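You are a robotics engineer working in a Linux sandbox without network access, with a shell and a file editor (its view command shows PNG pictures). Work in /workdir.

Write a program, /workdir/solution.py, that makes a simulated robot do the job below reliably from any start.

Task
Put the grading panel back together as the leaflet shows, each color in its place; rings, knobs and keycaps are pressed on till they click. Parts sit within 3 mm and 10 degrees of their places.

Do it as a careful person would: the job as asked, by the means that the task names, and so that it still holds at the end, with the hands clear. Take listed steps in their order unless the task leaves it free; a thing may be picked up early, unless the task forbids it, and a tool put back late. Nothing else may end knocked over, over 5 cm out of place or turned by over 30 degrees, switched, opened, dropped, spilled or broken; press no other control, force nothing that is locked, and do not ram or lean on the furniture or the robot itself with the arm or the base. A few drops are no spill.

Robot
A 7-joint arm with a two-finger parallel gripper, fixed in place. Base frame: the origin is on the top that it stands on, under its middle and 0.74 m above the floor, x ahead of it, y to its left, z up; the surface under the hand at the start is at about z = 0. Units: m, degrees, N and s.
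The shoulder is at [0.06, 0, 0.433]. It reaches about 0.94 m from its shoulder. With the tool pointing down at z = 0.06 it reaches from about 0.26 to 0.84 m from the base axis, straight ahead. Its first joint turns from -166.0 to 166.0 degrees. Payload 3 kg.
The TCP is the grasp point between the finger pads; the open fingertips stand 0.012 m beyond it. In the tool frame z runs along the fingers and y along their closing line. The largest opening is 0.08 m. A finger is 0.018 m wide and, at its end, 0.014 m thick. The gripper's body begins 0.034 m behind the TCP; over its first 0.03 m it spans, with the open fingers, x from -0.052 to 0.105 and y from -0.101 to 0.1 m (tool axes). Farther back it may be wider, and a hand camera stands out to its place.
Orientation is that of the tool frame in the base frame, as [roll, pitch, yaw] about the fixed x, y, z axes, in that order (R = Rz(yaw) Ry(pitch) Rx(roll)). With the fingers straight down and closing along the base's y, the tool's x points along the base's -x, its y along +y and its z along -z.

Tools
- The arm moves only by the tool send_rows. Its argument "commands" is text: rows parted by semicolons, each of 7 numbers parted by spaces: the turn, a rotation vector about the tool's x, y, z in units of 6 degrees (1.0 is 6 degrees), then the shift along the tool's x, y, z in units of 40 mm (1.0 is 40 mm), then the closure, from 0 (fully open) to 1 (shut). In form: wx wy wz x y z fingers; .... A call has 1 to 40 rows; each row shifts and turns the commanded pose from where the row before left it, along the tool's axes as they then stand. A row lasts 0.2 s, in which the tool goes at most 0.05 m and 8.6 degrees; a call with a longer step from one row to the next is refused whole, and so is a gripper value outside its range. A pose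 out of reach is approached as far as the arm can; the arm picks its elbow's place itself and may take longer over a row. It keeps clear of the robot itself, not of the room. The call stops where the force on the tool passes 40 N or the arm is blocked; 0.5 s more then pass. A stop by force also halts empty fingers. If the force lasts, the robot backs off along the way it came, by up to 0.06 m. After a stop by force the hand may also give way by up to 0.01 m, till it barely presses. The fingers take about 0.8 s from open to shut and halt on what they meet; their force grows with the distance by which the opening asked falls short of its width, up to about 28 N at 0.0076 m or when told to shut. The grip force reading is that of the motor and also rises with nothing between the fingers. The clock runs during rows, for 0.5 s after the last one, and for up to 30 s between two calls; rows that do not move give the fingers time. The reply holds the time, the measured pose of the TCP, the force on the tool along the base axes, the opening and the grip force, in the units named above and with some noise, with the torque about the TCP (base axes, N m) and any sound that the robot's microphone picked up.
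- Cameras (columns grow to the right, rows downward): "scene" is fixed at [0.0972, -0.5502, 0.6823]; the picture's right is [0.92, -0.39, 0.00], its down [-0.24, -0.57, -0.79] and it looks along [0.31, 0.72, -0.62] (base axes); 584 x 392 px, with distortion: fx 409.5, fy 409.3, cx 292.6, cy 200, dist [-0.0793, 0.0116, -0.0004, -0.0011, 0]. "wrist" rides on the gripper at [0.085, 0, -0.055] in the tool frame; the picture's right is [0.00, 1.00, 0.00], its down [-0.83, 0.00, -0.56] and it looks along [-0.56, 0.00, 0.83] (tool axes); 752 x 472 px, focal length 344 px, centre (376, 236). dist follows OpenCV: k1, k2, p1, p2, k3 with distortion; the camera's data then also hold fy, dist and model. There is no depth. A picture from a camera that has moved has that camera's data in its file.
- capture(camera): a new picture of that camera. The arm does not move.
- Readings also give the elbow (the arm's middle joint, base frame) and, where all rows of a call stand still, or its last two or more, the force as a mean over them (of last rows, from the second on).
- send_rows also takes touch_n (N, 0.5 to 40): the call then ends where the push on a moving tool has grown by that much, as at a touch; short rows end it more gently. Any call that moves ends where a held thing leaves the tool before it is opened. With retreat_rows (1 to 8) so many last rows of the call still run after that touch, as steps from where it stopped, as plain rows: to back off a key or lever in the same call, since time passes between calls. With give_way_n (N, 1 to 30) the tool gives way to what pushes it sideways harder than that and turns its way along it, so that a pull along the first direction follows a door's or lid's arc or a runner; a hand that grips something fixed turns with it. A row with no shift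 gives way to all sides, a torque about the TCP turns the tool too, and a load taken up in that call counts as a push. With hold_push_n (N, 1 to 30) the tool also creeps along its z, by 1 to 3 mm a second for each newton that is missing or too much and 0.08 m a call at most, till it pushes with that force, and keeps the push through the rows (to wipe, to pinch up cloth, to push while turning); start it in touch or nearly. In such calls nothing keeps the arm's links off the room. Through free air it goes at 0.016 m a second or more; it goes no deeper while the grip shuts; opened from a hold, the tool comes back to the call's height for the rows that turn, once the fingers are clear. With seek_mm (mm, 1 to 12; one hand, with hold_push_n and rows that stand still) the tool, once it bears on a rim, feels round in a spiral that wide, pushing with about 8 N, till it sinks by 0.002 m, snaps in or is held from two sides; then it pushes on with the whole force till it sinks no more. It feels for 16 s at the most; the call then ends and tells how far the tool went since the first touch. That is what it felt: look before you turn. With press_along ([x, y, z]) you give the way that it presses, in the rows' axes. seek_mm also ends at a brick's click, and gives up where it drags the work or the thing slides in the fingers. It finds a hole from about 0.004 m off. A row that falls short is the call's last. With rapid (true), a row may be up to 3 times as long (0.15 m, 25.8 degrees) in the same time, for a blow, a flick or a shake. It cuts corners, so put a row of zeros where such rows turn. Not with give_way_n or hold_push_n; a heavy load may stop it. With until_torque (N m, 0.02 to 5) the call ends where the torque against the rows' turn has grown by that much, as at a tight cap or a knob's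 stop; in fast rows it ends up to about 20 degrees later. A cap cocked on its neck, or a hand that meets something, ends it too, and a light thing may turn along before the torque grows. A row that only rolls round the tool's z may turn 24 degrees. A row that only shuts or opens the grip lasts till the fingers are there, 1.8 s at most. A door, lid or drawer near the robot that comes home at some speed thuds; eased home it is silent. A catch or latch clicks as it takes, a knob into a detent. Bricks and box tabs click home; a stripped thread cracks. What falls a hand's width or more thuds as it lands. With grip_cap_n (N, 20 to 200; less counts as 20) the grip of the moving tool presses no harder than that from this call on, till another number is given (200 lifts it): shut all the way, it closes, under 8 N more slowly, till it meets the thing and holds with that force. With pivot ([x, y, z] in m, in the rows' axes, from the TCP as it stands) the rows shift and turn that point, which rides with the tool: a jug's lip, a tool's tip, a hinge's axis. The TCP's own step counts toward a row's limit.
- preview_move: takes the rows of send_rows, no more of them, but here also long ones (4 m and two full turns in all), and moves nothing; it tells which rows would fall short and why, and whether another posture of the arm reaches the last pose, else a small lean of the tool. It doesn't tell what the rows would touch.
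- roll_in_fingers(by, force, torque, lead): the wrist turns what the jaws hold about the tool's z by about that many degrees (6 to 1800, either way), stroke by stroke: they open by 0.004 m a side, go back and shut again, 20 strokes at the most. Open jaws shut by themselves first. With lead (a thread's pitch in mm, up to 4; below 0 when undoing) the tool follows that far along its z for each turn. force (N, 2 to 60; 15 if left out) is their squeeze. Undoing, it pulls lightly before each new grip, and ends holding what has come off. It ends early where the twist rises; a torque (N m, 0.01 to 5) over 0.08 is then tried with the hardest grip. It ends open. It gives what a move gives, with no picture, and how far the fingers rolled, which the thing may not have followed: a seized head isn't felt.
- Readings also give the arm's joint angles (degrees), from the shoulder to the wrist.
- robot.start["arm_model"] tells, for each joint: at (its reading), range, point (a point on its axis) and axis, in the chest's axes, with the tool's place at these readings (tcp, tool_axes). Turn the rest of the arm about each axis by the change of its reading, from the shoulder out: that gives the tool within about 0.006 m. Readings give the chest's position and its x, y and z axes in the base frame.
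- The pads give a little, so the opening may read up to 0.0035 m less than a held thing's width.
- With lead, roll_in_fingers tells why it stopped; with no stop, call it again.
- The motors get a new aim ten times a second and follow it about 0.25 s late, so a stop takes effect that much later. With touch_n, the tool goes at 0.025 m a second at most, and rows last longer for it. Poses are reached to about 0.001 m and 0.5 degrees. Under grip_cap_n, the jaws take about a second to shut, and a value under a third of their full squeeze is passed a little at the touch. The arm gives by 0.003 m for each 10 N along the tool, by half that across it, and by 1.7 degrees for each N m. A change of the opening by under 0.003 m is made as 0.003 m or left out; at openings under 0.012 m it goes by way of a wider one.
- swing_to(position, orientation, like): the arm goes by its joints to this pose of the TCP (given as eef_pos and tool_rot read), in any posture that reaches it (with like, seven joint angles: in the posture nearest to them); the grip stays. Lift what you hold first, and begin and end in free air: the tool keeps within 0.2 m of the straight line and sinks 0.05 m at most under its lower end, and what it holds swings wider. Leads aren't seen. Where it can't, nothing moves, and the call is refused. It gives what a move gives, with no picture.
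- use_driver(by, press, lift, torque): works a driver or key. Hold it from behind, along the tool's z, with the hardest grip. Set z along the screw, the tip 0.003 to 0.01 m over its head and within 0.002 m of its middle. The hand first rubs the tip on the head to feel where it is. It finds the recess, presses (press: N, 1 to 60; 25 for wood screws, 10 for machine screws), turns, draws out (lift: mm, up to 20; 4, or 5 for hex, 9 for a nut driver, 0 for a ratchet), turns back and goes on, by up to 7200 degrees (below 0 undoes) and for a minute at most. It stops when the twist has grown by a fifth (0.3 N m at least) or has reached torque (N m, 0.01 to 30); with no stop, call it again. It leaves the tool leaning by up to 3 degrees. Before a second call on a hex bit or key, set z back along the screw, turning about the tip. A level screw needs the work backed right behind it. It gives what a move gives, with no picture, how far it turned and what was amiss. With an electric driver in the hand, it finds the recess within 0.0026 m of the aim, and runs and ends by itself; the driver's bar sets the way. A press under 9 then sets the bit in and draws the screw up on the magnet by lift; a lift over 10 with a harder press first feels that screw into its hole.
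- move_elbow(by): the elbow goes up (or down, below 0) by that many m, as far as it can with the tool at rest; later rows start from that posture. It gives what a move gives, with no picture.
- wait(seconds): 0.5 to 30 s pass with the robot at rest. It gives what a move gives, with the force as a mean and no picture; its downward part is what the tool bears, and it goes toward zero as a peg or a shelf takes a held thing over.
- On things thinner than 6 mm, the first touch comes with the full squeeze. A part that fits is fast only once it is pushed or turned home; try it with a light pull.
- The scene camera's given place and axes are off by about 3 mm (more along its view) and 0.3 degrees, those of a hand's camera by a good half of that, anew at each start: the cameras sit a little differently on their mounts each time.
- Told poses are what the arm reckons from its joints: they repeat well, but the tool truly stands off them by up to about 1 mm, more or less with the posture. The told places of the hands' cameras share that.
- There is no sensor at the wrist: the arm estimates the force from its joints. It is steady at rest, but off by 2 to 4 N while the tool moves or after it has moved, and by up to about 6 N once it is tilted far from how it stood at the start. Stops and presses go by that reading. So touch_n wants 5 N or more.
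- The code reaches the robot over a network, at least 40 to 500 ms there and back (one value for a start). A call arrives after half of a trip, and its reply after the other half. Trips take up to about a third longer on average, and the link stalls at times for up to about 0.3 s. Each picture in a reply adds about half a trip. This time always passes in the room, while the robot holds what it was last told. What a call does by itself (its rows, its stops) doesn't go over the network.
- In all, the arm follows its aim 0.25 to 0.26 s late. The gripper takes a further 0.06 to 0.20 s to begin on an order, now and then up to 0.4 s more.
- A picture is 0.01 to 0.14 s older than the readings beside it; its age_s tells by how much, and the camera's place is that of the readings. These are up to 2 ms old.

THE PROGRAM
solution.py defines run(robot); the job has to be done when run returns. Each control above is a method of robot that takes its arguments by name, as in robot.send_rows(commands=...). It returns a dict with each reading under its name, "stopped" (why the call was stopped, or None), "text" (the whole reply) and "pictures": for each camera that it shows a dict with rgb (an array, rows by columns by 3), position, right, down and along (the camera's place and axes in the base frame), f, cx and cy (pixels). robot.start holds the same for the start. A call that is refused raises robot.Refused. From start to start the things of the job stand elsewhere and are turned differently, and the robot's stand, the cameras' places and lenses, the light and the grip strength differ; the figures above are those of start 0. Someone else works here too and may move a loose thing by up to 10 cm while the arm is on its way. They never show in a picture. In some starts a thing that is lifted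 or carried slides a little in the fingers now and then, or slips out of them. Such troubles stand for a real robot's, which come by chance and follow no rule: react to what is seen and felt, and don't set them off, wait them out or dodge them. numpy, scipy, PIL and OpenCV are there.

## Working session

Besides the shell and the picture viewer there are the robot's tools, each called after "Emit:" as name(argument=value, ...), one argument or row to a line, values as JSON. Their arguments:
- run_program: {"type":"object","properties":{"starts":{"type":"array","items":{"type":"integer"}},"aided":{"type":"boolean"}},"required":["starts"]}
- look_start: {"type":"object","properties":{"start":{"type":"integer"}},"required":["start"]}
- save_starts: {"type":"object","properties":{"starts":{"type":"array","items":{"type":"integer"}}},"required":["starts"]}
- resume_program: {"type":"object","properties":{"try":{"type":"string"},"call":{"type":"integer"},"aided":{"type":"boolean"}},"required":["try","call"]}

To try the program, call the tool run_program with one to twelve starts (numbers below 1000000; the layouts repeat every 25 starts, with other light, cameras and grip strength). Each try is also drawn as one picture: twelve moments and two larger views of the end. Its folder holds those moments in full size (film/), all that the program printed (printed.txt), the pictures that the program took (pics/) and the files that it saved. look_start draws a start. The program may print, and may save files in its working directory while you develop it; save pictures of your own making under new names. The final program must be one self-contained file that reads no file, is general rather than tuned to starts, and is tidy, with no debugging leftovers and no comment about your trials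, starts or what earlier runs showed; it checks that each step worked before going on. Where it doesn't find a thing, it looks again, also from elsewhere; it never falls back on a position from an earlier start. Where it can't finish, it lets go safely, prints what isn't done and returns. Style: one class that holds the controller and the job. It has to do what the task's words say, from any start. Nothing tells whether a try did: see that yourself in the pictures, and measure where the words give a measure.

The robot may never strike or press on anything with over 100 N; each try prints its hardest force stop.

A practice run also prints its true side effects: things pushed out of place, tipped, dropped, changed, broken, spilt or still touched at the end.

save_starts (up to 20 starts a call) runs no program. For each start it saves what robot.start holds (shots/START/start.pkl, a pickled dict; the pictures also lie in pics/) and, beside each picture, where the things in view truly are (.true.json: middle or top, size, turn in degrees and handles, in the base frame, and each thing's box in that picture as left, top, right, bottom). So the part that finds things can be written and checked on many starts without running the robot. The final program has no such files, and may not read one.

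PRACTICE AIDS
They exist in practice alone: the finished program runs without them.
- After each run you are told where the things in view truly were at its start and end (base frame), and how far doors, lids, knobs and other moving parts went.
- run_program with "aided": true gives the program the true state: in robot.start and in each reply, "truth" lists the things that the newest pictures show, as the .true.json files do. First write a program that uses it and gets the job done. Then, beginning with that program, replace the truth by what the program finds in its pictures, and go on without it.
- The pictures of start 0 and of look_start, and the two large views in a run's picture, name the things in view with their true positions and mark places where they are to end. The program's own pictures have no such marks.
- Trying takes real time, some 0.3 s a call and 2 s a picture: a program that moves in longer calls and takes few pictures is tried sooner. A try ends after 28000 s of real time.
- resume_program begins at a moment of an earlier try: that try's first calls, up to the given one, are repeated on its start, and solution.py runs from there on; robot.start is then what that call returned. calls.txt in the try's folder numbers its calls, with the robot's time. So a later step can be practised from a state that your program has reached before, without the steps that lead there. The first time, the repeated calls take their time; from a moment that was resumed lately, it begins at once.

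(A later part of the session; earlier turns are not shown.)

```bash
cd /workdir; cat src/f_job.py
```

```text
    # ---------------------------------------------------------------- handling a part

    def carried(self, view):
        """The held part as it should stand in a picture."""
        return Record(kind=self.held.kind, colour=self.held.colour, axes=view.tool_axes @ self.held.axes,
                      centre=view.tool + view.tool_axes @ self.held.centre)

    def holding_pose(self, target, grip):
        """The pose, turned like a grip, at which the held part stands where the target does."""
        pose = self.grip_pose(target, grip.yaw, grip.lean)
        return tool_pose(target.centre - pose.axes @ self.held.centre, pose.yaw, pose.lean)

    def forget(self, part):
        self.parts = [other for other in self.parts if other is not part]

    def reach_for(self, part, grip):
        """Looks at a part from just above and brings the open fingers round it; returns its fit."""
        gap = grip.gap
        self.closure = 1 - (KINDS[part.kind].width + 2 * gap) / FULL_OPENING
        self.travel(backed(grip, HOVER))
        above = self.look()
        if part.stray:
            vars(part).update(vars(self.fit_part([above], part, [(0.001 * axis, NONE, 1) for axis in np.eye(3)])))
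            present = part.quality > 0.45
        else:
            self.note(above)
            present = any(other is part for other in self.parts)
        if not present:
            raise RuntimeError("the part is no longer where it was seen")
        grip = self.grip_pose(part, grip.yaw, grip.lean)
        if self.clearance(part, grip, gap) < 0:
            raise RuntimeError("something stands in the hand's way")
        self.move(*(backed(grip, mm / 1000) for mm in (35, 8, 6, 4, 2, 0)), touch_n=10)
        if np.linalg.norm(self.aim.position - grip.position) > 0.008:
            raise RuntimeError("the hand met something on its way to the part")
        if self.hidden(part, grip):
            return part
        freedoms = [(0.001 * unit(part.centre - above.origin), NONE, 4),
                    ((0.001, 0, 0), NONE, 0.3), ((0, 0.001, 0), NONE, 0.3)]
        fit = self.fit_part([self.look()], part, freedoms, (8, 5, 3, 2, 2))
        if fit.quality < 0.35:
            self.forget(part)
            raise RuntimeError("the part is not between the fingers")
        return fit

    def close_on(self, part, grip):
        """Shuts the fingers on a part; false if one stood on a tray's rim, so that they took it higher up."""
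        if np.linalg.norm(self.measured().position - grip.position) > 0.0015:
            self.move(grip, touch_n=10)
        rise = self.measured().position[2] - grip.position[2]
        if rise > GRIP_SLACK:
            if rise > 0.007 or not self.spot_grips(part, [grip.lean]):
                raise RuntimeError("a finger stands on something beside the part")
            self.move(shifted(grip, (rise + 0.001) * UP), touch_n=10)
        self.set_opening(0.0)
        if abs(KINDS[part.kind].width - 0.00175 - self.state["opening"]) > (0.0055 if part.stray else 0.00175):
            raise RuntimeError("the fingers did not close on the part as they should")
        return rise <= GRIP_SLACK

    def pick_up(self, part, grip):
        """Takes a loose part and lifts it; one that lay tipped or was caught high has to be gripped anew."""
        self.last_place = part.centre
        part.failed_grips.append(grip)
        fit, last_lean = self.reach_for(part, grip), grip.last_lean
        grip = self.grip_pose(fit, grip.yaw, grip.lean)
        grip.target = fit
        regrip = not self.close_on(fit, grip) or part.stray
        now = self.measured()
        self.held = Record(kind=part.kind, colour=part.colour, grip=grip, sightings=part.sightings, regrip=regrip,
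                           centre=now.axes.T @ (fit.centre - now.position) * (1, 0, 1), last_lean=last_lean,
                           axes=grip.axes.T @ turn(UP, grip.yaw))
        self.forget(part)
        if not regrip:
            fit.by_rim = max(self.roughness(part, yaw) for yaw in range(0, 180, 45)) > 0.06
            self.free_spots.append(fit)
        self.go(shifted(backed(grip, 0.006), 0.006 * UP), backed(grip, HOVER))

    def let_go(self):
        """Opens the fingers and backs the hand away."""
        width = KINDS[self.held.kind].width if self.held else self.state["opening"]
        self.held = None
        self.set_opening(width + 2 * RELEASE_GAP)
        self.move(backed(self.aim, HOVER))

    def set_down(self):
        """Stands the held part on a free spot, or else where it came from, to be taken anew."""
        held = self.held
        part = Record(kind=held.kind, colour=held.colour, centre=self.aim.position)
        place = next(filter(self.reachable, self.spot_grips(part, [held.last_lean])), held.grip)
        self.travel(backed(place, HOVER))
        self.note(self.look())
        if not self.is_free(place.target):
            raise RuntimeError("the spot for the part is taken")
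        pose = self.holding_pose(place.target, place)
        self.go(shifted(pose, 0.015 * UP))
        self.lower(shifted(pose, -0.006 * UP))
        self.let_go()
        self.last_place = place.target.centre
        if (held.kind, held.colour) not in self.fallen:
            self.parts.append(self.new_part(kind=held.kind, colour=held.colour, centre=place.target.centre,
                                            axes=place.target.axes, sure=True, sightings=held.sightings))

    def lower(self, pose):
        """Goes slowly down toward a pose till the held part bears on something."""
        self.move(pose, stride=0.0015, touch_n=6)

    def press(self, force, seek):
        """Pushes straight down with a force, first feeling round for the post if seek is given."""
        options = {"seek_mm": seek} if seek else {}
        self.send(self.still(5 if seek else 10), hold_push_n=force,
                  press_along=(self.aim.axes.T @ -UP).tolist(), **options)
        self.aim = self.measured()

    def holds_fast(self):
        """Tries the held part with a light pull; a loose one comes up off its seat."""
        self.send(self.still(3))
        self.move(shifted(self.aim, 0.012 * UP), stride=0.001, touch_n=7)
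        return bool(self.state["stopped"]) and self.state["wrist_force"][2] < -6

    def ball_in_well(self, seat):
        """Whether a picture shows a ball in a well; an empty one is darker than even the black ball."""
        view = self.look()
        ball = self.fit_part([view], self.seated_part(seat), [(0.001 * axis, NONE, 0.7) for axis in np.eye(3)])
        face, ground = self.shade(view, ball)
        return ball.quality > 0.7 or face.mean() > 0.35 * ground.mean()

    def hover_at(self, seat):
        """Brings the held part over its seat and returns the grip to put it on with, if there is one."""
        places = [place for place in self.seat_grips(seat) if place.lean == self.held.grip.lean]
        place = next(filter(self.reachable, places), None)
        if place:
            self.travel(backed(shifted(place, 0.02 * UP), 0.035))
        return place

    def put_on(self, seat, place):
        """Sets the held part on its seat and presses it till it clicks."""
        kind = KINDS[seat.kind]
        self.held.regrip = True
        home = self.holding_pose(self.seated_part(seat), place)
        above = shifted(home, (kind.entry + 0.008) * UP)
        self.go(above)
        self.settle(above)
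        if seat.kind == "ball":
            self.lower(shifted(home, 0.009 * UP))
            self.let_go()
            seat.done = self.ball_in_well(seat)
            return
        self.clicked = False
        self.lower(shifted(home, -0.003 * UP))
        for force, seek in kind.presses:
            if not self.clicked:
                self.press(force, seek)
        if not (self.clicked or self.holds_fast()):
            self.doubt(seat)
            raise RuntimeError("the part did not click")
        seat.done = True
        self.let_go()

    # ---------------------------------------------------------------- the job

    def shove(self, push, distance):
        """Slides the panel from a pose beside it, rising a little so that the fingers do not bear down on it."""
        self.closure = 1 - (KINDS["keycap"].width + 2 * RELEASE_GAP) / FULL_OPENING
        if self.move(*self.route(backed(push, HOVER))) and self.move(push, touch_n=10):
            touch = shifted(push, PUSH_GAP * push.way)
            self.move(touch, shifted(touch, (distance + ARM_GIVE) * push.way + 0.005 * UP), stride=0.002, touch_n=30)
            self.move(shifted(push, 0.005 * UP))
        self.move(backed(push, HOVER))

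    def draw_panel_out(self):
        """Slides the panel a little by its edge if a seat lies under or right beside the robot's plate."""
        start = self.panel
        for _ in range(4):
            room, leeway = self.plate_room(self.panel), 0.04 - np.linalg.norm((self.panel - start)[:2])
            push = room < 0.007 and leeway > 0.003 and next(filter(self.reachable, self.push_poses()), None)
            if not push:
                return
            self.shove(push, min((0.012 - room) / push.gain, leeway, 0.016))
            self.refind_panel()

    def fetch_stray(self, seat):
        """Picks up a seat's part if it has fallen over, or on or against something; a ring by its level diameter."""
        part = len(self.stray_grips) < 10 and self.find_stray(seat)
        if not part:
            return False
        picks = [pick for pick in self.pick_grips(part)
                 if part.kind != "ring" or abs(part.axes[:, 2] @ pick.axes[:, 1]) < 0.12]
        pick = self.pair(picks, self.spot_grips(part, [lean for lean in LEANS if lean <= 48]))
        if not pick:
            raise RuntimeError("the hand has no room to grip the fallen part")
        self.pick_up(part, pick)
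        return True

    def fetch(self, seat):
        """Picks up a part for a seat, if it can with a lean of the hand that suits the seat."""
        alike = [other for other in self.steps[0] if not other.done] if seat.kind == "ball" else [seat]
        self.survey(alike, self.last_place)
        parts = sorted(self.sure_parts(seat), key=lambda part: (len(part.failed_grips) // 2,
                                                                abs(polar(part.centre)[0] - 0.45)))
        if not parts:
            self.doubt(seat)
            seat.misses += 1
            raise RuntimeError("the part was not found")
        places = self.seat_grips(seat)
        if not any(map(self.reachable, places)):
            raise RuntimeError("the seat is out of reach")
        for part in parts:
            picks = self.pick_grips(part)
            pick = self.pair(picks, places) or self.pair(picks, self.spot_grips(part, {pick.lean for pick in picks}))
            if pick:
                self.pick_up(part, pick)
                return
        self.last_place = parts[0].centre
        raise RuntimeError("no grip on the part is in reach")

    def deliver(self, seat):
        """Puts the held part on its seat, or sets it down if it has to be gripped anew."""
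        place = self.belongs(self.held, seat) and not self.held.regrip and self.hover_at(seat)
        if place and not self.track_panel(self.look(), 2):
            self.refind_panel()
            place = self.hover_at(seat)
        if place:
            self.put_on(seat, place)
        else:
            self.set_down()

    def get_clear(self):
        """Takes the hand up from whatever it is at."""
        if self.aim.position[2] < 0.07:
            if self.held:
                self.move(shifted(self.aim, 0.015 * UP), backed(shifted(self.aim, 0.02 * UP), 0.035))
            else:
                self.let_go()
        self.swing(lookout(self.last_place))

    def fill(self, seat):
        """Brings a part to a seat, starting over where something goes amiss."""
        for _ in range(6):
            if seat.done or seat.misses > 3 or self.state["t"] > PATIENCE:
                return
            try:
                if not self.held and not self.fetch_stray(seat):
                    self.fetch(seat)
                self.deliver(seat)
            except (RuntimeError, self.robot.Refused) as trouble:
                print(f"{seat.colour} {seat.kind}: {trouble}")
                self.recover()

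    def recover(self):
        with suppress(RuntimeError, self.robot.Refused):
            self.get_clear()
            self.note(self.look())

    def ready(self, seat):
        """Whether a seat is still bare and, if it is a ring's, its ball is in."""
        return not seat.done and not (seat.kind == "ring" and any(
            ball.uv == seat.uv and not ball.done for ball in self.steps[0]))

    def assemble(self):
        """Finds the panel and the parts and goes through the leaflet's steps."""
        if not self.search_panel(self.make_view(self.robot.start["pictures"]["wrist"])):
            self.search_table(self.aim.position)
        self.calibrate()
        self.survey(self.seats, self.panel)
        self.draw_panel_out()
        for step in self.steps:
            if step[0].kind != "ball":
                step = sorted(step, key=lambda seat: polar(self.seated_part(seat).centre)[0])
            for seat in 2 * step:
                if self.ready(seat):
                    self.fill(seat)
        for seat in filter(self.ready, self.seats):
            self.fill(seat)
        self.last_place = self.panel[:3]

    def finish(self):
        """Sets down what is still held, takes the hand up and tells what is not done."""
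        for _ in range(3):
            if self.held:
                with suppress(RuntimeError, self.robot.Refused):
                    self.get_clear()
                    self.set_down()
        with suppress(RuntimeError, self.robot.Refused):
            self.get_clear()
        for seat in self.seats:
            if not seat.done:
                print(f"Not done: one {seat.colour} {seat.kind} is not on its seat.")

    def run(self):
        try:
            self.assemble()
        except (RuntimeError, self.robot.Refused) as trouble:
            print(f"Stopped: {trouble}")
        finally:
            self.finish()


def run(robot):
    PanelJob(robot).run()
```

```bash
cd /workdir; cat src/d_search.py
```

```text
    # ---------------------------------------------------------------- looking round

    def scan(self, around):
        """Yields pictures from high up that cover the table, beginning near a point.

        Each scan takes them from other places than the one before.
        """
        offset = wrap(11.0 * self.scans, 25)
        self.scans += 1
        targets = [(SHOULDER + distance * heading(bearing + offset))[:2]
                   for distance, step in ((0.22, 30), (0.52, 25), (0.72, 25)) for bearing in range(-75, 76, step)]
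        last = around[:2]
        while targets:
            ways = np.linalg.norm(targets - around[:2], axis=1) + 0.4 * np.linalg.norm(targets - last, axis=1)
            last = targets.pop(ways.argmin())
            self.swing(lookout(last))
            if not self.held and self.closure < 1:
                self.set_opening(0.0)
            yield self.look()

    def search_table(self, around):
        if not any(self.search_panel(view) for _ in range(2) for view in self.scan(around)):
            raise RuntimeError("the panel was not found")

    def views_round(self, point, height, twists=(100, 180, 260, 340)):
        """Yields pictures of a point from several sides, with the hand at a height over it."""
        for twist in twists:
            yaw = polar(point)[1] + twist
            pose = in_open(tool_pose(np.r_[point[:2], height] + 0.02 * heading(yaw), yaw, 12))
            if self.in_reach(self.route(pose)):
                self.travel(pose)
                yield self.look()

    def panel_views(self, twists):
        """Yields pictures from over the panel in which its pose was found."""
        self.swing(lookout(self.panel))
        for view in self.views_round(self.panel, 0.19, twists):
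            if self.track_panel(view, 6) or self.search_panel(view):
                yield view

    def refind_panel(self):
        if not any(self.panel_views((180, 260, 100, 340))):
            self.search_table(self.panel)

    def calibrate(self):
        """Finds how the camera sits on the hand, from pictures of the panel from four sides."""
        sightings = [(view, *self.match_marks(view, self.panel, 0.002))
                     for view in self.panel_views((100, 180, 260, 340))]
        if len(sightings) < 2:
            raise RuntimeError("the panel was not seen well enough")
        self.fit_mount(sightings)
        for view, _, _ in sightings:
            self.note(view)

    def note(self, view):
        """Brings the list of loose parts up to date with a picture."""
        found, unseen, fits = [], self.parts, self.detect(view)
        ground = self.ground_lines(view, fits)
        for fit in fits:
            fit.ground, fit.origin, fit.range = ground, view.origin, np.linalg.norm(fit.centre - view.origin)
            part = next((part for part in unseen if self.same(part, fit)), None) or self.new_part()
            unseen = [other for other in unseen if other is not part]
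            if fit.range < 1.3 * part.range:
                vars(part).update(vars(fit))
            part.sightings = [fit] + [sighting for sighting in part.sightings[:5]
                                      if np.linalg.norm(sighting.origin - view.origin) > 0.04]
            part.sure = part.sure or (self.confirmed(part) and (part.kind, part.colour) not in self.fallen)
            found.append(part)
        self.parts = found + [part for part in unseen if not self.in_sight(view, part)]
        self.name_balls()

    def name_balls(self):
        """Deals the colours of the empty wells out to the known balls by their lightness."""
        balls = [part for part in self.parts if part.kind == "ball" and part.sure]
        colours = [seat.colour for seat in self.steps[0] if not seat.done]
        seen = [np.median([sighting.lightness for sighting in ball.sightings]) for ball in balls]
        misfits = np.log(np.divide.outer(seen, [LIGHTNESS[colour] for colour in colours])) ** 2
        dealt = dict(zip(*linear_sum_assignment(misfits)))
        for index, ball in enumerate(balls):
            ball.colour = colours[dealt[index]] if index in dealt else "spare"

    @staticmethod
    def new_part(**known):
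        return Record(**{"range": np.inf, "sure": False, "stray": False, "sightings": [], "failed_grips": [], **known})

    @staticmethod
    def same(part, other):
        return (part.kind == other.kind and (part.kind == "ball" or part.colour == other.colour)
                and np.linalg.norm((part.centre - other.centre)[:2]) < 0.01)

    @staticmethod
    def confirmed(part):
        """Whether good sightings from well apart put a part on the table, unlike a print on the leaflet."""
        normal, moment = 1e-6 * np.eye(3), np.zeros(3)
        for sighting in part.sightings:
            if sighting.trust > 0.4:
                ray = unit(sighting.centre - sighting.origin)
                weight = (np.eye(3) - np.outer(ray, ray)) / (0.0004 + 0.0015 * sighting.range) ** 2
                normal += weight
                moment += weight @ (sighting.centre - part.centre)
        rise, doubt = np.linalg.solve(normal, moment)[2], np.sqrt(np.linalg.inv(normal)[2, 2])
        return doubt < 0.005 and -0.012 < rise < 0.008

    def doubt(self, part):
        """From now on, a knob or keycap like this one that turns up counts only after a close look."""
        if part.kind in HUES:
            self.fallen.add((part.kind, part.colour))

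    def sure_parts(self, seat):
        """The confirmed loose parts that belong on a seat."""
        return [part for part in self.parts if part.sure and self.belongs(part, seat)]

    @staticmethod
    def belongs(part, seat):
        return (part.kind, part.colour) == (seat.kind, seat.colour)

    def missing(self, seats):
        """Those of the seats for which too few parts are known."""
        return [seat for seat in seats
                if len(self.sure_parts(seat)) < sum(self.belongs(other, seat) for other in seats)]

    def survey(self, seats, around):
        """Looks over the table till a part for each of these seats is known."""
        views = self.scan(around)
        while self.missing(seats) and (view := next(views, None)):
            self.note(view)

    def find_ring(self, seat):
        """Looks for a ring that has gone missing; returns it if it lies tipped or up on something."""
        known = self.sure_parts(seat) + [self.seated_part(other) for other in self.steps[1] if other.done]
        recent = []
        for view in self.scan(self.last_place):
            self.note(view)
            recent = [view] + recent[:7]
            ring = self.detect_ring(recent, known)
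            if ring:
                return None if self.stands(ring) else ring
        return None

    def find_fallen(self, seat):
        """Looks for a knob or keycap round the place where it was lost, then farther off; returns how it lies."""
        known = [part for part in self.parts if part.sure] + [self.seated_part(other)
                                                              for other in self.seats if other.done]
        recent, tried = [], []
        self.swing(lookout(self.last_place))
        self.set_opening(0.0)
        for view in chain(self.views_round(self.last_place, 0.19), self.scan(self.last_place)):
            recent = [self.without(view, known)] + recent[:7]
            for rough in sorted(self.detect_fallen(recent, seat), key=lambda fit: -fit.quality):
                if len(tried) < 8 and not any(self.same(rough, other) for other in tried):
                    tried.append(rough)
                    views = [self.without(near, known) for near in self.views_round(rough.centre, 0.10)
                             if self.in_sight(near, rough, 0.0)]
                    part = len(views) > 1 and self.fit_fallen(views, rough)
                    if part and self.rests(views, part, 0.62):
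                        return part
        self.fallen.discard((seat.kind, seat.colour))
        return None

    def stands(self, part):
        """Whether a part stands upright on the table or a tray."""
        return part.axes[2, 2] > np.cos(np.radians(6)) and part.centre[2] - KINDS[part.kind].height / 2 < 0.008

    def find_stray(self, seat):
        """Looks for a seat's part if one is missing; returns it if it cannot be taken the usual way."""
        if not self.missing([other for other in self.seats if self.belongs(other, seat) and not other.done]):
            return None
        if seat.kind == "ring":
            fit = self.find_ring(seat)
        else:
            fit = (seat.kind, seat.colour) in self.fallen and self.find_fallen(seat)
        if not fit:
            return None
        self.parts = [part for part in self.parts if part.kind != fit.kind or not self.overlap(part, fit, -0.005)]
        self.last_place = fit.centre
        if not self.stands(fit):
            return self.new_part(**{**vars(fit), "stray": True, "failed_grips": self.stray_grips})
        axes = turn(UP, np.degrees(np.arctan2(fit.axes[1, 0], fit.axes[0, 0])))
        self.parts.append(self.new_part(kind=fit.kind, colour=fit.colour, centre=fit.centre, axes=axes, sure=True))
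        return None
```

```bash
cd /workdir; cat src/c_see.py
```

```text
    # ---------------------------------------------------------------- pictures

    def make_view(self, picture):
        """Wraps a picture of the hand camera together with the tool's pose in it."""
        rgb = np.ascontiguousarray(picture["rgb"], np.uint8)
        told = camera_axes(picture)
        view = Record(rgb=rgb, told_origin=np.array(picture["position"], float), told_axes=told,
                      focal=picture["f"], centre=np.array([picture["cx"], picture["cy"]]) - 0.5,
                      tones=cv2.GaussianBlur(tones(rgb), (0, 0), 0.8),
                      colours=cv2.GaussianBlur(opponents(rgb), (0, 0), 0.8),
                      free=np.ones(rgb.shape[:2], np.float32))
        view.tool_axes = told @ self.mount_axes.T
        view.tool = view.told_origin - view.tool_axes @ self.mount_place
        self.correct(view, self.mount_error)
        for side in (-1, 1):
            self.blank(view, view.free, finger_points(self.state["opening"], side)
                       @ view.tool_axes.T + view.tool)
        self.blank(view, view.free, box_points(PLATE, 0.02))
        return view

    def look(self):
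        return self.make_view(self.robot.capture(camera="wrist")["pictures"]["wrist"])

    @staticmethod
    def correct(view, error):
        """Moves the camera by an error of its mount, given in mm and degrees."""
        view.origin = view.told_origin + view.told_axes @ error[:3] / 1000
        view.axes = view.told_axes @ turn(error[3:], 1.0)

    @staticmethod
    def blank(view, mask, points):
        """Clears the pixels that a convex body covers."""
        points = points[(points - view.origin) @ view.axes[:, 2] > 0.01]
        if len(points):
            hull = cv2.convexHull(np.round(project(view, points)).astype(np.int32))
            cv2.fillConvexPoly(mask, hull, 0)
            cv2.polylines(mask, [hull], True, 0, 3)

    def without(self, view, parts):
        """A picture with these parts blanked out."""
        view = Record(**{**vars(view), "free": view.free.copy()})
        for part in parts:
            self.blank(view, view.free, self.body(part))
        return view

    # ---------------------------------------------------------------- the panel

    @staticmethod
    def on_panel(panel, uv, height=PANEL_TOP):
        """Base-frame points of a panel (x, y, z of its foot, yaw), from places on it."""
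        uv = np.asarray(uv, float)
        return (panel[:3] + uv[..., :1] * heading(panel[3]) + uv[..., 1:] * heading(panel[3] + 90)
                + height * UP)

    def panel_uv(self, points):
        return ((points - self.panel[:3]) @ turn(UP, self.panel[3]))[..., :2]

    def seated_part(self, seat, panel=None):
        """The part of a seat as it stands once it is home."""
        panel = self.panel if panel is None else panel
        kind = KINDS[seat.kind]
        return Record(kind=seat.kind, colour=seat.colour, axes=turn(UP, panel[3]),
                      centre=self.on_panel(panel, seat.uv, kind.seated + kind.height / 2))

    @staticmethod
    def mark_pattern(form, u, v):
        """Where a mark has ink, and the surroundings that it is matched in."""
        radius = np.hypot(u, v)
        if form == "circle":
            return abs(radius - 0.0115) < 0.0013, abs(radius - 0.0116) < 0.0027
        if form == "bar":
            return (abs(u) < 0.0093) & (abs(v) < 0.0014), (abs(u) < 0.012) & (abs(v) < 0.0028)
        return (radius < 0.0035) & (radius > (0.0023 if form == "loop" else -1)), radius < 0.005

    def panel_drawing(self, pitch):
        """The panel from above in its present state, with a strip of table round it."""
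        half = PANEL_HALF + 0.012
        u, v = np.meshgrid(*[np.arange(-h, h, 0.001) + 0.0005 for h in half])
        image = np.full(u.shape + (3,), 130, np.float32)
        image[(abs(u) < PANEL_HALF[0]) & (abs(v) < PANEL_HALF[1])] = PAINT["panel"]
        for form, colour, (mu, mv) in MARKS:
            image[self.mark_pattern(form, u - mu, v - mv)[0]] = PAINT[colour]
            if form != "loop" and mv > 0:
                lower = 0.019 if form == "circle" else 0.005
                image[(abs(u - mu) < 0.009) & (abs(v - mv + lower) < 0.002)] = 125
        for seat in sorted(self.seats, key=lambda seat: seat.kind != "ring"):
            radius = np.hypot(u - seat.uv[0], v - seat.uv[1])
            if seat.done:
                image[radius < KINDS[seat.kind].width / 2] = PAINT[seat.colour]
            elif seat.kind != "ring":
                image[radius < (0.018 if seat.kind == "ball" else 0.004)] = (
                    35 if seat.kind == "ball" else 170)
        size = tuple(int(n) for n in np.round(2 * half / pitch))
        return tones(cv2.resize(image, size, interpolation=cv2.INTER_AREA))

    def match_drawing(self, view, middle, span, yaws, pitch):
        """The best (score, panel pose) for each yaw, in a square round middle."""
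        drawing = cv2.GaussianBlur(self.panel_drawing(pitch), (0, 0), 0.8)
        image = cv2.GaussianBlur(view.tones, (0, 0), pitch / 0.0025)
        mean = image.mean((0, 1))
        image = (image - mean) * view.free[..., None]
        ticks = np.arange(-span, span, pitch) + pitch / 2
        grid = np.stack(np.meshgrid(ticks, ticks), -1)
        found = []
        for yaw in yaws:
            frame = np.array([middle[0], middle[1], 0.0, yaw])
            flat = sample(image, project(view, self.on_panel(frame, grid)))
            flat[::2, ::2] += 0.05
            _, score, _, corner = cv2.minMaxLoc(cv2.matchTemplate(flat, drawing, cv2.TM_CCOEFF_NORMED))
            uv = (np.array(corner) + np.array(drawing.shape[1::-1]) / 2) * pitch - span
            found.append((score, np.r_[self.on_panel(frame, uv, 0.0), yaw]))
        return sorted(found, key=lambda item: -item[0])

    def search_panel(self, view):
        """Looks for the panel anywhere in a picture; true if its print was found."""
        middle = on_level(view, view.centre, PANEL_TOP)
        tried = []
        for _, rough in self.match_drawing(view, middle, 0.56, range(0, 360, 5), 0.004):
            if any(abs(wrap(rough[3] - yaw)) < 12 for yaw in tried):
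                continue
            tried.append(rough[3])
            _, guess = self.match_drawing(view, rough, 0.19, rough[3] + np.arange(-5, 6), 0.0015)[0]
            if self.track_panel(view, 8, guess):
                return True
            if len(tried) == 4:
                break
        return False

    def match_marks(self, view, panel, reach):
        """The places of the visible marks on the panel and their pixels."""
        free = view.free.copy()
        for seat in self.seats:
            if seat.done:
                self.blank(view, free, self.body(self.seated_part(seat, panel)))
            elif seat.kind in ("knob", "keycap"):
                half, top = POSTS[seat.kind]
                post = np.vstack([rim(half, PANEL_TOP), rim(half, top)])
                self.blank(view, free, post + self.on_panel(panel, seat.uv, 0.0))
        if self.held:
            self.blank(view, free, self.body(self.carried(view)))
        pitch = 0.0004
        margin = int(reach / pitch)
        places, pixels = [], []
        for form, colour, uv in MARKS:
            half = {"circle": 37, "bar": 31}.get(form, 13) + margin
            ticks = np.arange(-half, half + 1) * pitch
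            grid = np.stack(np.meshgrid(ticks, ticks), -1)
            inner = (slice(margin, -margin),) * 2
            lookup = project(view, self.on_panel(panel, grid + uv))
            ink, around = self.mark_pattern(form, *np.moveaxis(grid[inner], -1, 0))
            mask = around & (sample(free, lookup[inner]) > 0.99)
            if mask.sum() < (0.45 if form == "circle" else 0.6) * around.sum():
                continue
            patch = sample(view.tones, lookup) @ (tones(PAINT[colour]) - tones(PAINT["panel"]))
            pixel = np.linalg.norm(self.on_panel(panel, uv) - view.origin) / view.focal
            pattern = cv2.GaussianBlur(ink.astype(np.float32), (0, 0), max(1.0, pixel / pitch))
            scores = np.nan_to_num(cv2.matchTemplate(
                patch, pattern, cv2.TM_CCOEFF_NORMED, mask=mask.astype(np.float32)), posinf=0.0)
            _, score, _, (i, j) = cv2.minMaxLoc(scores)
            if 0.72 < score <= 1.0 and 0 < min(i, j) and max(i, j) < 2 * margin:
                shift = np.array([i + vertex(*scores[j, i - 1:i + 2]),
                                  j + vertex(*scores[j - 1:j + 2, i])]) - margin
                places.append(uv)
                pixels.append(project(view, self.on_panel(panel, uv + shift * pitch)))
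        return np.reshape(places, (-1, 2)), np.reshape(pixels, (-1, 2))

    def track_panel(self, view, needed, guess=None):
        """Refines the panel's pose from its marks; true if enough of them agree."""
        panel = self.panel if guess is None else guess
        scale = np.array([0.001, 0.001, 0.001, 0.5])
        for reach in (0.006, 0.002):
            places, pixels = self.match_marks(view, panel, reach)
            if len(places) < needed:
                return False

            def misses(step, start=panel, places=places, pixels=pixels):
                pose = start + step * scale
                seen = project(view, self.on_panel(pose, places)) - pixels
                return np.r_[seen.ravel(), (0.02, 0.02, 0.02, 0.3) * step, 300 * pose[2]]

            fit = least_squares(misses, np.zeros(4), loss="soft_l1", f_scale=0.4)
            panel = panel + fit.x * scale
        agreeing = np.linalg.norm(fit.fun[:pixels.size].reshape(-1, 2), axis=1) < 1.5
        if agreeing.sum() < max(needed, 0.6 * len(places)):
            return False
        self.panel = panel
        return True

    def fit_mount(self, sightings):
        """Solves for the small error of the camera's mount from (view, places, pixels) of the marks."""
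        scale = np.array([0.001, 0.001, 0.001, 1.0])
        weights = np.array([0, 0, 0.5, 0, 0.3, 0.3, 0.3, 4, 4, 4])

        def misses(x):
            for view, places, pixels in sightings:
                self.correct(view, x[4:])
                off = (project(view, self.on_panel(x[:4] * scale, places)) - pixels).ravel()
                yield off / (1 + (off / 0.8) ** 2) ** 0.25
            yield weights * x

        fit = least_squares(lambda x: np.concatenate(list(misses(x))), np.r_[self.panel / scale, self.mount_error])
        self.panel, self.mount_error = fit.x[:4] * scale, fit.x[4:]

    # ---------------------------------------------------------------- the parts

    @staticmethod
    def body(part):
        """Points whose convex hull is the part."""
        kind = KINDS[part.kind]
        radius = kind.width / 2
        profile = kind.profile or [(radius * np.sin(a), radius * (1 - np.cos(a)))
                                   for a in np.linspace(0.2, np.pi - 0.2, 9)]
        points = [rim(half, z - kind.height / 2, part.kind == "keycap") for half, z in profile]
        return np.vstack(points) @ part.axes.T + part.centre

    def outline(self, view, part):
        """Points on the edges that a part shows, and the outward normals of their images."""
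        kind = KINDS[part.kind]
        loops = []
        if part.kind == "ball":
            sight = part.centre - view.origin
            share = kind.width / 2 / np.linalg.norm(sight)
            across = unit(np.cross(sight, view.axes[:, 0]))
            frame = np.stack([across, np.cross(unit(sight), across), unit(sight)])
            loops.append(part.centre + rim(np.sqrt(1 - share ** 2), -share) @ frame * kind.width / 2)
        else:
            top_seen = (view.origin - part.centre) @ part.axes[:, 2] > kind.height
            if top_seen and (part.kind == "ring" or (part.colour == "white" and not is_stray(part))):
                loops += [rim(half, z - kind.height / 2) @ part.axes.T + part.centre for half, z in kind.faces]
            else:
                points = self.body(part)
                hull = cv2.convexHull(project(view, points).astype(np.float32), returnPoints=False)
                loops.append(points[hull[:, 0]])
        points, normals = [], []
        for loop in loops:
            loop = np.vstack([loop, loop[:1]])
            arc = np.r_[0, np.cumsum(np.linalg.norm(np.diff(project(view, loop), axis=0), axis=1))]
            spots = [np.stack([np.interp((np.arange(40) + at) / 40 * arc[-1], arc, coordinate)
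                               for coordinate in loop.T], 1) for at in (0.2, 0.5, 0.8)]
            before, pixels, after = (project(view, spot) for spot in spots)
            normal = unit((after - before)[:, ::-1] * (1, -1))
            points.append(spots[1])
            normals.append(normal * np.sign(np.sum(normal * (pixels - pixels.mean(0)))))
        return np.vstack(points), np.vstack(normals)

    def find_edges(self, view, part, reach):
        """For each visible outline point, the offset and strength of the edge beside it, and how well it fits."""
        points, normals = self.outline(view, part)
        pixels = project(view, points)
        shown = sample(view.free, pixels[None])[0] > 0.99
        if part.kind == "ball":
            foot = part.centre - 0.012 * UP
            shown &= np.linalg.norm(on_level(view, pixels, foot[2]) - foot, axis=1) > 0.016
        steps = np.arange(-2 * reach - 2, 2 * reach + 3) / 2
        lines = pixels[:, None] + steps[:, None] * normals[:, None]
        along = (normals[:, ::-1] * (1, -1))[:, None]
        profiles = sum(sample(view.colours, lines + k * along) for k in (-1, 0, 1)) / 3
        slopes = (profiles[:, 2:] - profiles[:, :-2]) / (profiles[..., :1].mean(1, keepdims=True) + 25)
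        coloured = part.colour in HUES.get(part.kind, ())
        strength = np.linalg.norm(slopes * ((0.3, 1, 1) if coloured else (1, 1, 1)), axis=2)
        peaks = (strength[:, 1:-1] >= strength[:, 2:]) & (strength[:, 1:-1] >= strength[:, :-2])
        merit = peaks * np.minimum(strength[:, 1:-1], 0.08) * np.exp(-0.5 * (steps[2:-2] / reach) ** 2)
        rows, best = np.arange(len(points)), merit.argmax(1) + 1
        offsets = steps[best + 1] + vertex(*(strength[rows, best + k] for k in (-1, 0, 1))) / 2
        found = strength[rows, best] * (merit.max(1) > 0) * shown
        slack = max(0.7, 0.0004 * view.focal / np.linalg.norm(part.centre - view.origin))
        return Record(points=points, normals=normals, offsets=offsets, strength=found, shown=shown,
                      support=np.minimum(found / 0.03, 1) * np.exp(-0.5 * (offsets / slack) ** 2))

    def fit_part(self, views, part, freedoms, reaches=(4, 3, 2, 2)):
        """Fits a part to the edges in one or more pictures.

        A freedom is (shift, turn, spread): what one unit of it does to the part, and by how
        many units it may be off. A last freedom lets blur swell the outline. The result's
        quality is the share of the outline with an edge.
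        """
        part = Record(kind=part.kind, colour=part.colour, centre=part.centre, axes=part.axes, stray=is_stray(part))
< truncated lines 278-299 >
...es.support.mean() for edges in outlines]) / max(part.shown, 0.6)
        return part

    def fit_loose(self, view, part, reaches):
        """Fits a resting part, which may slide, lie a little deeper, turn or, if it is a ring, tip."""
        freedoms = [((0.001, 0, 0), NONE, 20), ((0, 0.001, 0), NONE, 20),
                    (0.001 * unit(part.centre - view.origin), NONE, 3 if part.kind == "ring" else 1)]
        if part.kind == "keycap":
            freedoms.append((NONE, UP, 30))
        if part.kind == "ring":
            freedoms += [(NONE, axis, 5) for axis in np.eye(3)[:2]]
        fit = self.fit_part([view], part, freedoms, reaches)
        fit.centre = on_level(view, project(view, fit.centre), part.centre[2])
        return fit

    def trust(self, view, part):
        """How sure it is that a fitted part is a real one, and no print or piece of cable.

        A real part has its outline, plain ground round it and, if it is a ball, a shadow under it.
        Near where a part stands or stood, lines on the ground count less, as they may be its tray's rim.
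        """
        kind = KINDS[part.kind]
        pixels = project(view, np.vstack([self.body(part), part.centre + rim(0.42 * kind.width, -kind.height / 2)]))
        ways = rim(1.0, 0.0, count=48)[:, :2]
        border = pixels[(pixels @ ways.T).argmax(0)]
        scale = view.focal / np.linalg.norm(part.centre - view.origin)
        around = np.stack([border + ways * (2.5 + scale * gap) for gap in (0.002, 0.005, 0.008, 0.011)])
        shown = sample(view.free, around) > 0.99
        if shown.mean() < 0.5:
            return 0.0
        slopes = [(sample(view.tones, around + step) - sample(view.tones, around - step)) / 2 for step in np.eye(2)]
        clutter = np.percentile(np.linalg.norm(np.dstack(slopes), axis=2)[shown], 80)
        in_tray = any(np.linalg.norm(other.centre - part.centre) < 0.09
                      for other in self.free_spots + [other for other in self.parts if other.sure])
        trust = part.quality * np.interp(clutter, (0.035, 0.07), (1.0, 0.62 if in_tray else 0.4))
        if part.kind == "ball":
            foot = part.centre - kind.height / 2 * UP
            pixels = project(view, self.outline(view, part)[0])
            pixels += 2.0 * unit(pixels - pixels.mean(0))
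            nearest = np.argsort(np.linalg.norm(on_level(view, pixels, foot[2]) - foot, axis=1))[:8]
            shadow = (np.median(sample(view.tones, around)[shown][:, 0])
                      - np.median(sample(view.tones, pixels[None, nearest])[0, :, 0]))
            trust *= np.interp(shadow, (0.05, 0.2), (0.4, 1.0))
        return trust

    @staticmethod
    def shade(view, part):
        """The colour of a part's face and of what lies round it."""
        kind = KINDS[part.kind]
        spread = 0.75 if part.kind == "ring" else 0.5
        lift = 0.0 if part.kind == "ball" else kind.height / 2
        face = part.centre + rim(spread * kind.width / 2, lift)
        ground = part.centre + rim(kind.width / 2 + 0.018, -kind.height / 2)
        colours = []
        for points in (face, ground):
            pixels = project(view, points)[None]
            shown = sample(view.free, pixels)[0] > 0.99
            values = sample(view.rgb, pixels)[0][shown]
            colours.append(np.median(values, axis=0) if len(values) else np.ones(3))
        return colours

    def name_colour(self, view, part):
        """The colour of a fitted part, or None if no such part has it."""
        face, ground = self.shade(view, part)
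        hue, saturation, _ = cv2.cvtColor(np.float32(face)[None, None], cv2.COLOR_RGB2HSV)[0, 0]
        part.lightness = face.mean() / max(ground.mean(), 1.0)
        if saturation > 0.33 and part.kind in HUES:
            hues = {**HUES["knob"], **HUES["keycap"]}
            colour = min(hues, key=lambda name: abs(wrap(hues[name] - hue)))
            return colour if colour in HUES[part.kind] else None
        if part.kind == "ball" and (saturation < 0.33 or part.lightness < 0.5):
            return "grey"
        if saturation < 0.33 and part.kind == "ring":
            return "silver"
        return "white" if part.kind == "knob" and part.lightness > 1.05 else None

    @staticmethod
    def colour_guesses(view, floor):
        """Rough places of coloured knobs and keycaps, from patches of their hues."""
        hsv = cv2.cvtColor(cv2.GaussianBlur(view.rgb, (0, 0), 1).astype(np.float32), cv2.COLOR_RGB2HSV)
        vivid = (hsv[..., 1] > 0.36) & (hsv[..., 2] > 25) & (view.free > 0)
        names = [(kind, colour) for kind in HUES for colour in HUES[kind]]
        nearest = np.argmin([abs(wrap(hsv[..., 0] - HUES[kind][colour])) for kind, colour in names], 0)
        for index, (kind, colour) in enumerate(names):
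            mask = cv2.morphologyEx(np.uint8(vivid & (nearest == index)), cv2.MORPH_OPEN, np.ones((3, 3)))
            _, _, stats, middles = cv2.connectedComponentsWithStats(mask)
            for area, pixel in zip(stats[1:, cv2.CC_STAT_AREA], middles[1:]):
                centre = on_level(view, pixel, floor + KINDS[kind].height / 2)
                depth = (centre - view.origin) @ view.axes[:, 2]
                if 0.3 < area / (0.02 * view.focal / depth) ** 2 < 3.0:
                    yield [Record(kind=kind, colour=colour, centre=centre, axes=turn(UP, yaw))
                           for yaw in ((0, 22, 45, 67) if kind == "keycap" else (0,))]

    @staticmethod
    def round_guesses(view, kind, floor):
        """Rough places of balls, rings or white knobs, from the circles that they show."""
        image = cv2.GaussianBlur(view.tones, (0, 0), 0.8)
        slopes = (cv2.Sobel(image, cv2.CV_32F, 1, 0) + 1j * cv2.Sobel(image, cv2.CV_32F, 0, 1)) / 8
        energy = (abs(slopes) ** 2).sum(2)
        doubled = (slopes ** 2).sum(2) / (energy + 0.007 ** 2) * view.free
        field = np.float32(np.dstack([doubled.real, doubled.imag]))
        busy = cv2.blur(np.float32(energy / (energy + 0.04 ** 2)), (5, 5))
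        shape = KINDS[kind]
        radii, height = ([shape.width / 2], shape.height / 2) if kind == "ball" else (
            [half for half, _ in shape.faces], shape.faces[0][1])
        pixels = np.float32(np.stack(np.meshgrid(*[np.arange(0, n, 2) for n in busy.shape[::-1]]), -1))
        centres = on_level(view, pixels, floor + height)
        sight = centres - view.origin
        axes, spokes = np.eye(3)[:2], np.float32(rim(1.0, 0.0, count=20))
        if kind == "ball":
            across = unit(np.cross(sight, UP))
            axes, spokes = [across, np.cross(unit(sight), across)], spokes[spokes[:, 1] < 0.7]
        a, b = (np.float32(project(view, centres + 0.001 * axis) - pixels) * 1000 for axis in axes)
        scores = np.zeros(pixels.shape[:2], np.float32)
        for cos, sin, _ in spokes:
            spoke = a * cos + b * sin
            x, y = np.moveaxis(unit(b * cos - a * sin), -1, 0)
            for radius in radii:
                value = sample(field, pixels + radius * spoke)
                scores -= (value[..., 0] * (x * x - y * y) + value[..., 1] * 2 * x * y) / len(radii)
            scores -= 0.6 * sample(busy, pixels + (radii[0] + 0.01) * spoke)
        scores *= (np.linalg.norm(sight, axis=2) < 0.7) / len(spokes)
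        peaks = (scores == cv2.dilate(scores, np.ones((3, 3)))) & (scores > 0.3)
        colour = {"ball": "grey", "ring": "silver", "knob": "white"}[kind]
        for index in np.argsort(-scores[peaks])[:25]:
            centre = centres[peaks][index] + (shape.height / 2 - height) * UP
            yield [Record(kind=kind, colour=colour, centre=centre, axes=np.eye(3))]

    def detect(self, view):
        """The loose parts in a picture, the surest first."""
        wanted = {(seat.kind, seat.colour) for seat in self.seats if not seat.done}
        guesses = [([part], (8, 5, 3, 2, 2) if np.linalg.norm(part.centre - view.origin) < 0.2 else (3, 2, 2))
                   for part in self.parts if sample(view.free, project(view, part.centre)[None, None]) > 0.99]
        guesses += [(starts, (4, 3, 2, 2)) for starts in self.colour_guesses(view, TRAY_FLOOR)]
        for kind, colours in (("ball", ("black", "grey", "white")), ("ring", ("silver",)), ("knob", ("white",))):
            if any((kind, colour) in wanted for colour in colours):
                guesses += [(starts, (2, 2, 2)) for starts in self.round_guesses(view, kind, TRAY_FLOOR)]
        fits = []
        for starts, reaches in guesses:
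            if self.on_table(starts[0].centre) and np.linalg.norm(starts[0].centre - view.origin) < 0.7:
                fit = max((self.fit_loose(view, start, reaches) for start in starts), key=lambda fit: fit.quality)
                colour = fit.quality > 0.45 and fit.shown > 0.5 and self.name_colour(view, fit)
                if colour == fit.colour or (colour and fit.kind == "ball"):
                    fit.trust = self.trust(view, fit)
                    fits.append(fit)
        found = []
        for fit in sorted(fits, key=lambda fit: -fit.trust):
            if fit.trust > 0.3 and not any(self.overlap(fit, other) for other in found):
                found.append(fit)
        return found

    def detect_ring(self, views, known):
        """A ring other than the known ones, at any height and slant, in the first picture and two more."""
        freedoms = [(0.001 * axis, NONE, 15) for axis in np.eye(3)] + [(NONE, axis, 20) for axis in np.eye(3)[:2]]
        tips = [np.eye(3)] + [turn(heading(bearing), 25) for bearing in range(0, 360, 60)]
        for floor in (TRAY_RIM, PANEL_TOP + 0.006):
            for [guess] in islice(self.round_guesses(views[0], "ring", floor), 6):
                starts = [Record(kind="ring", colour="silver", centre=guess.centre, axes=axes) for axes in tips]
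                fits = [self.fit_part(views[:1], start, freedoms, (6, 4, 3, 2)) for start in starts]
                for rough in sorted(fits, key=lambda fit: -fit.quality)[:2]:
                    seeing = [view for view in views if self.in_sight(view, rough)]
                    if rough.quality > 0.55 and len(seeing) > 2:
                        fit = self.fit_part(seeing, rough, freedoms, (8, 5, 3, 2, 2))
                        if fit.quality > 0.62 and not any(self.same(fit, ring) for ring in known):
                            return fit
        return None

    def fit_poses(self, views, part, poses, reaches):
        """Fits of a knob or keycap that may lie any way up, one from each of these first guesses at its axes."""
        freedoms = [(0.001 * axis, NONE, 10) for axis in np.eye(3)] + [(NONE, axis, 30) for axis in np.eye(3)]
        return [self.fit_part(views, Record(**{**vars(part), "axes": axes, "stray": True}), freedoms, reaches)
                for axes in poses]

    def detect_fallen(self, views, seat):
        """Yields what may be a seat's part on the table or the panel, in the first picture and two more."""
        poses = [np.eye(3), turn(UP, 45)] + [turn(UP, yaw) @ turn((0, 1, 0), 90) for yaw in range(0, 180, 45)]
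        for floor in (TRAY_FLOOR, PANEL_TOP):
            guesses = (self.round_guesses(views[0], seat.kind, floor) if seat.colour == "white"
                       else self.colour_guesses(views[0], floor))
            for guess, *_ in guesses:
                seeing = [view for view in views if self.in_sight(view, guess, 0.0)]
                if (self.belongs(guess, seat) and len(seeing) > 2
                        and self.on_table(guess.centre) == (floor == TRAY_FLOOR)):
                    fit = max(self.fit_poses(seeing, guess, poses, (5, 3, 2, 2)), key=lambda fit: fit.quality)
                    if self.rests(seeing, fit, 0.5):
                        yield fit

    def rests(self, views, part, least_quality):
        """Whether a fit shows a part of the right colour that lies on the table or the panel."""
        floor = 0.0 if self.on_table(part.centre) else PANEL_TOP
        return (part.quality > least_quality and 0.003 < part.centre[2] - floor < 0.03
                and np.mean([self.name_colour(view, part) == part.colour for view in views]) > 0.4)

    @staticmethod
    def socket_sign(views, part):
        """Above zero if a fitted part shows the dark hole in its foot, below if it should and does not."""
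        foot = np.stack([rim(radius, -KINDS[part.kind].height / 2) for radius in (0.001, 0.0022, 0.0055, 0.0065)])
        foot = foot @ part.axes.T + part.centre
        signs = [(0.25, 0.0)]
        for view in views:
            facing, pixels = unit(foot[0, 0] - view.origin) @ part.axes[:, 2], project(view, foot)
            if sample(view.free, pixels).mean() > 0.9:
                hole, face = np.median(sample(view.tones, pixels)[..., 0].reshape(2, -1), axis=1)
                signs.append((facing, face - hole - 0.3 * facing ** 2))
        return max(signs)[1]

    def fit_fallen(self, views, rough):
        """How a knob or keycap lies, from close pictures: first its outline, then which face is its foot."""
        poses = [turn(UP, yaw) @ turn((0, 1, 0), tilt) for yaw in range(0, 180, 30) for tilt in range(0, 180, 45)]
        part = max(self.fit_poses(views, rough, poses, (12, 8, 5, 3, 2)), key=lambda fit: fit.quality)
        flips = [np.eye(3), turn((1, 0, 0), 180)] + [turn(heading(side), 90) for side in range(0, 360, 90)]
        return max(self.fit_poses(views, part, [part.axes @ flip for flip in flips], (6, 4, 3, 2, 2)),
                   key=lambda fit: fit.quality + 0.4 * self.socket_sign(views, fit))

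    def ground_lines(self, view, parts):
        """A map of the thin lines that a picture shows round the parts, with the camera's data."""
        free = cv2.erode(self.without(view, parts).free, np.ones((3, 3)))
        lines = abs(cv2.Laplacian(view.tones[..., 0], cv2.CV_32F, ksize=3)) / 4 * free
        return Record(lines=lines, origin=view.origin, axes=view.axes, centre=view.centre, focal=view.focal)

    @staticmethod
    def overlap(part, other, margin=0.0):
        room = 0.4 * (KINDS[part.kind].width + KINDS[other.kind].width) + margin
        return np.linalg.norm((part.centre - other.centre)[:2]) < room

    def in_sight(self, view, part, share=1.2):
        """Whether a picture would show that share of a part's width, from near enough."""
        sight = part.centre - view.origin
        border = project(view, part.centre + share * (self.body(part) - part.centre))
        return (np.linalg.norm(sight) < 0.65 and unit(sight)[2] < -0.55
                and sample(view.free, border[None]).min() > 0.99)

    def on_table(self, point):
        """Whether a loose part could rest on the table at this point."""
        if polar(point)[0] > 1.0 or (np.all(point[:2] > np.add(PLATE[0][:2], 0.02))
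                                     and np.all(point[:2] < np.subtract(PLATE[1][:2], 0.02))):
            return False
        return self.panel is None or np.any(abs(self.panel_uv(point)) > PANEL_HALF)
```

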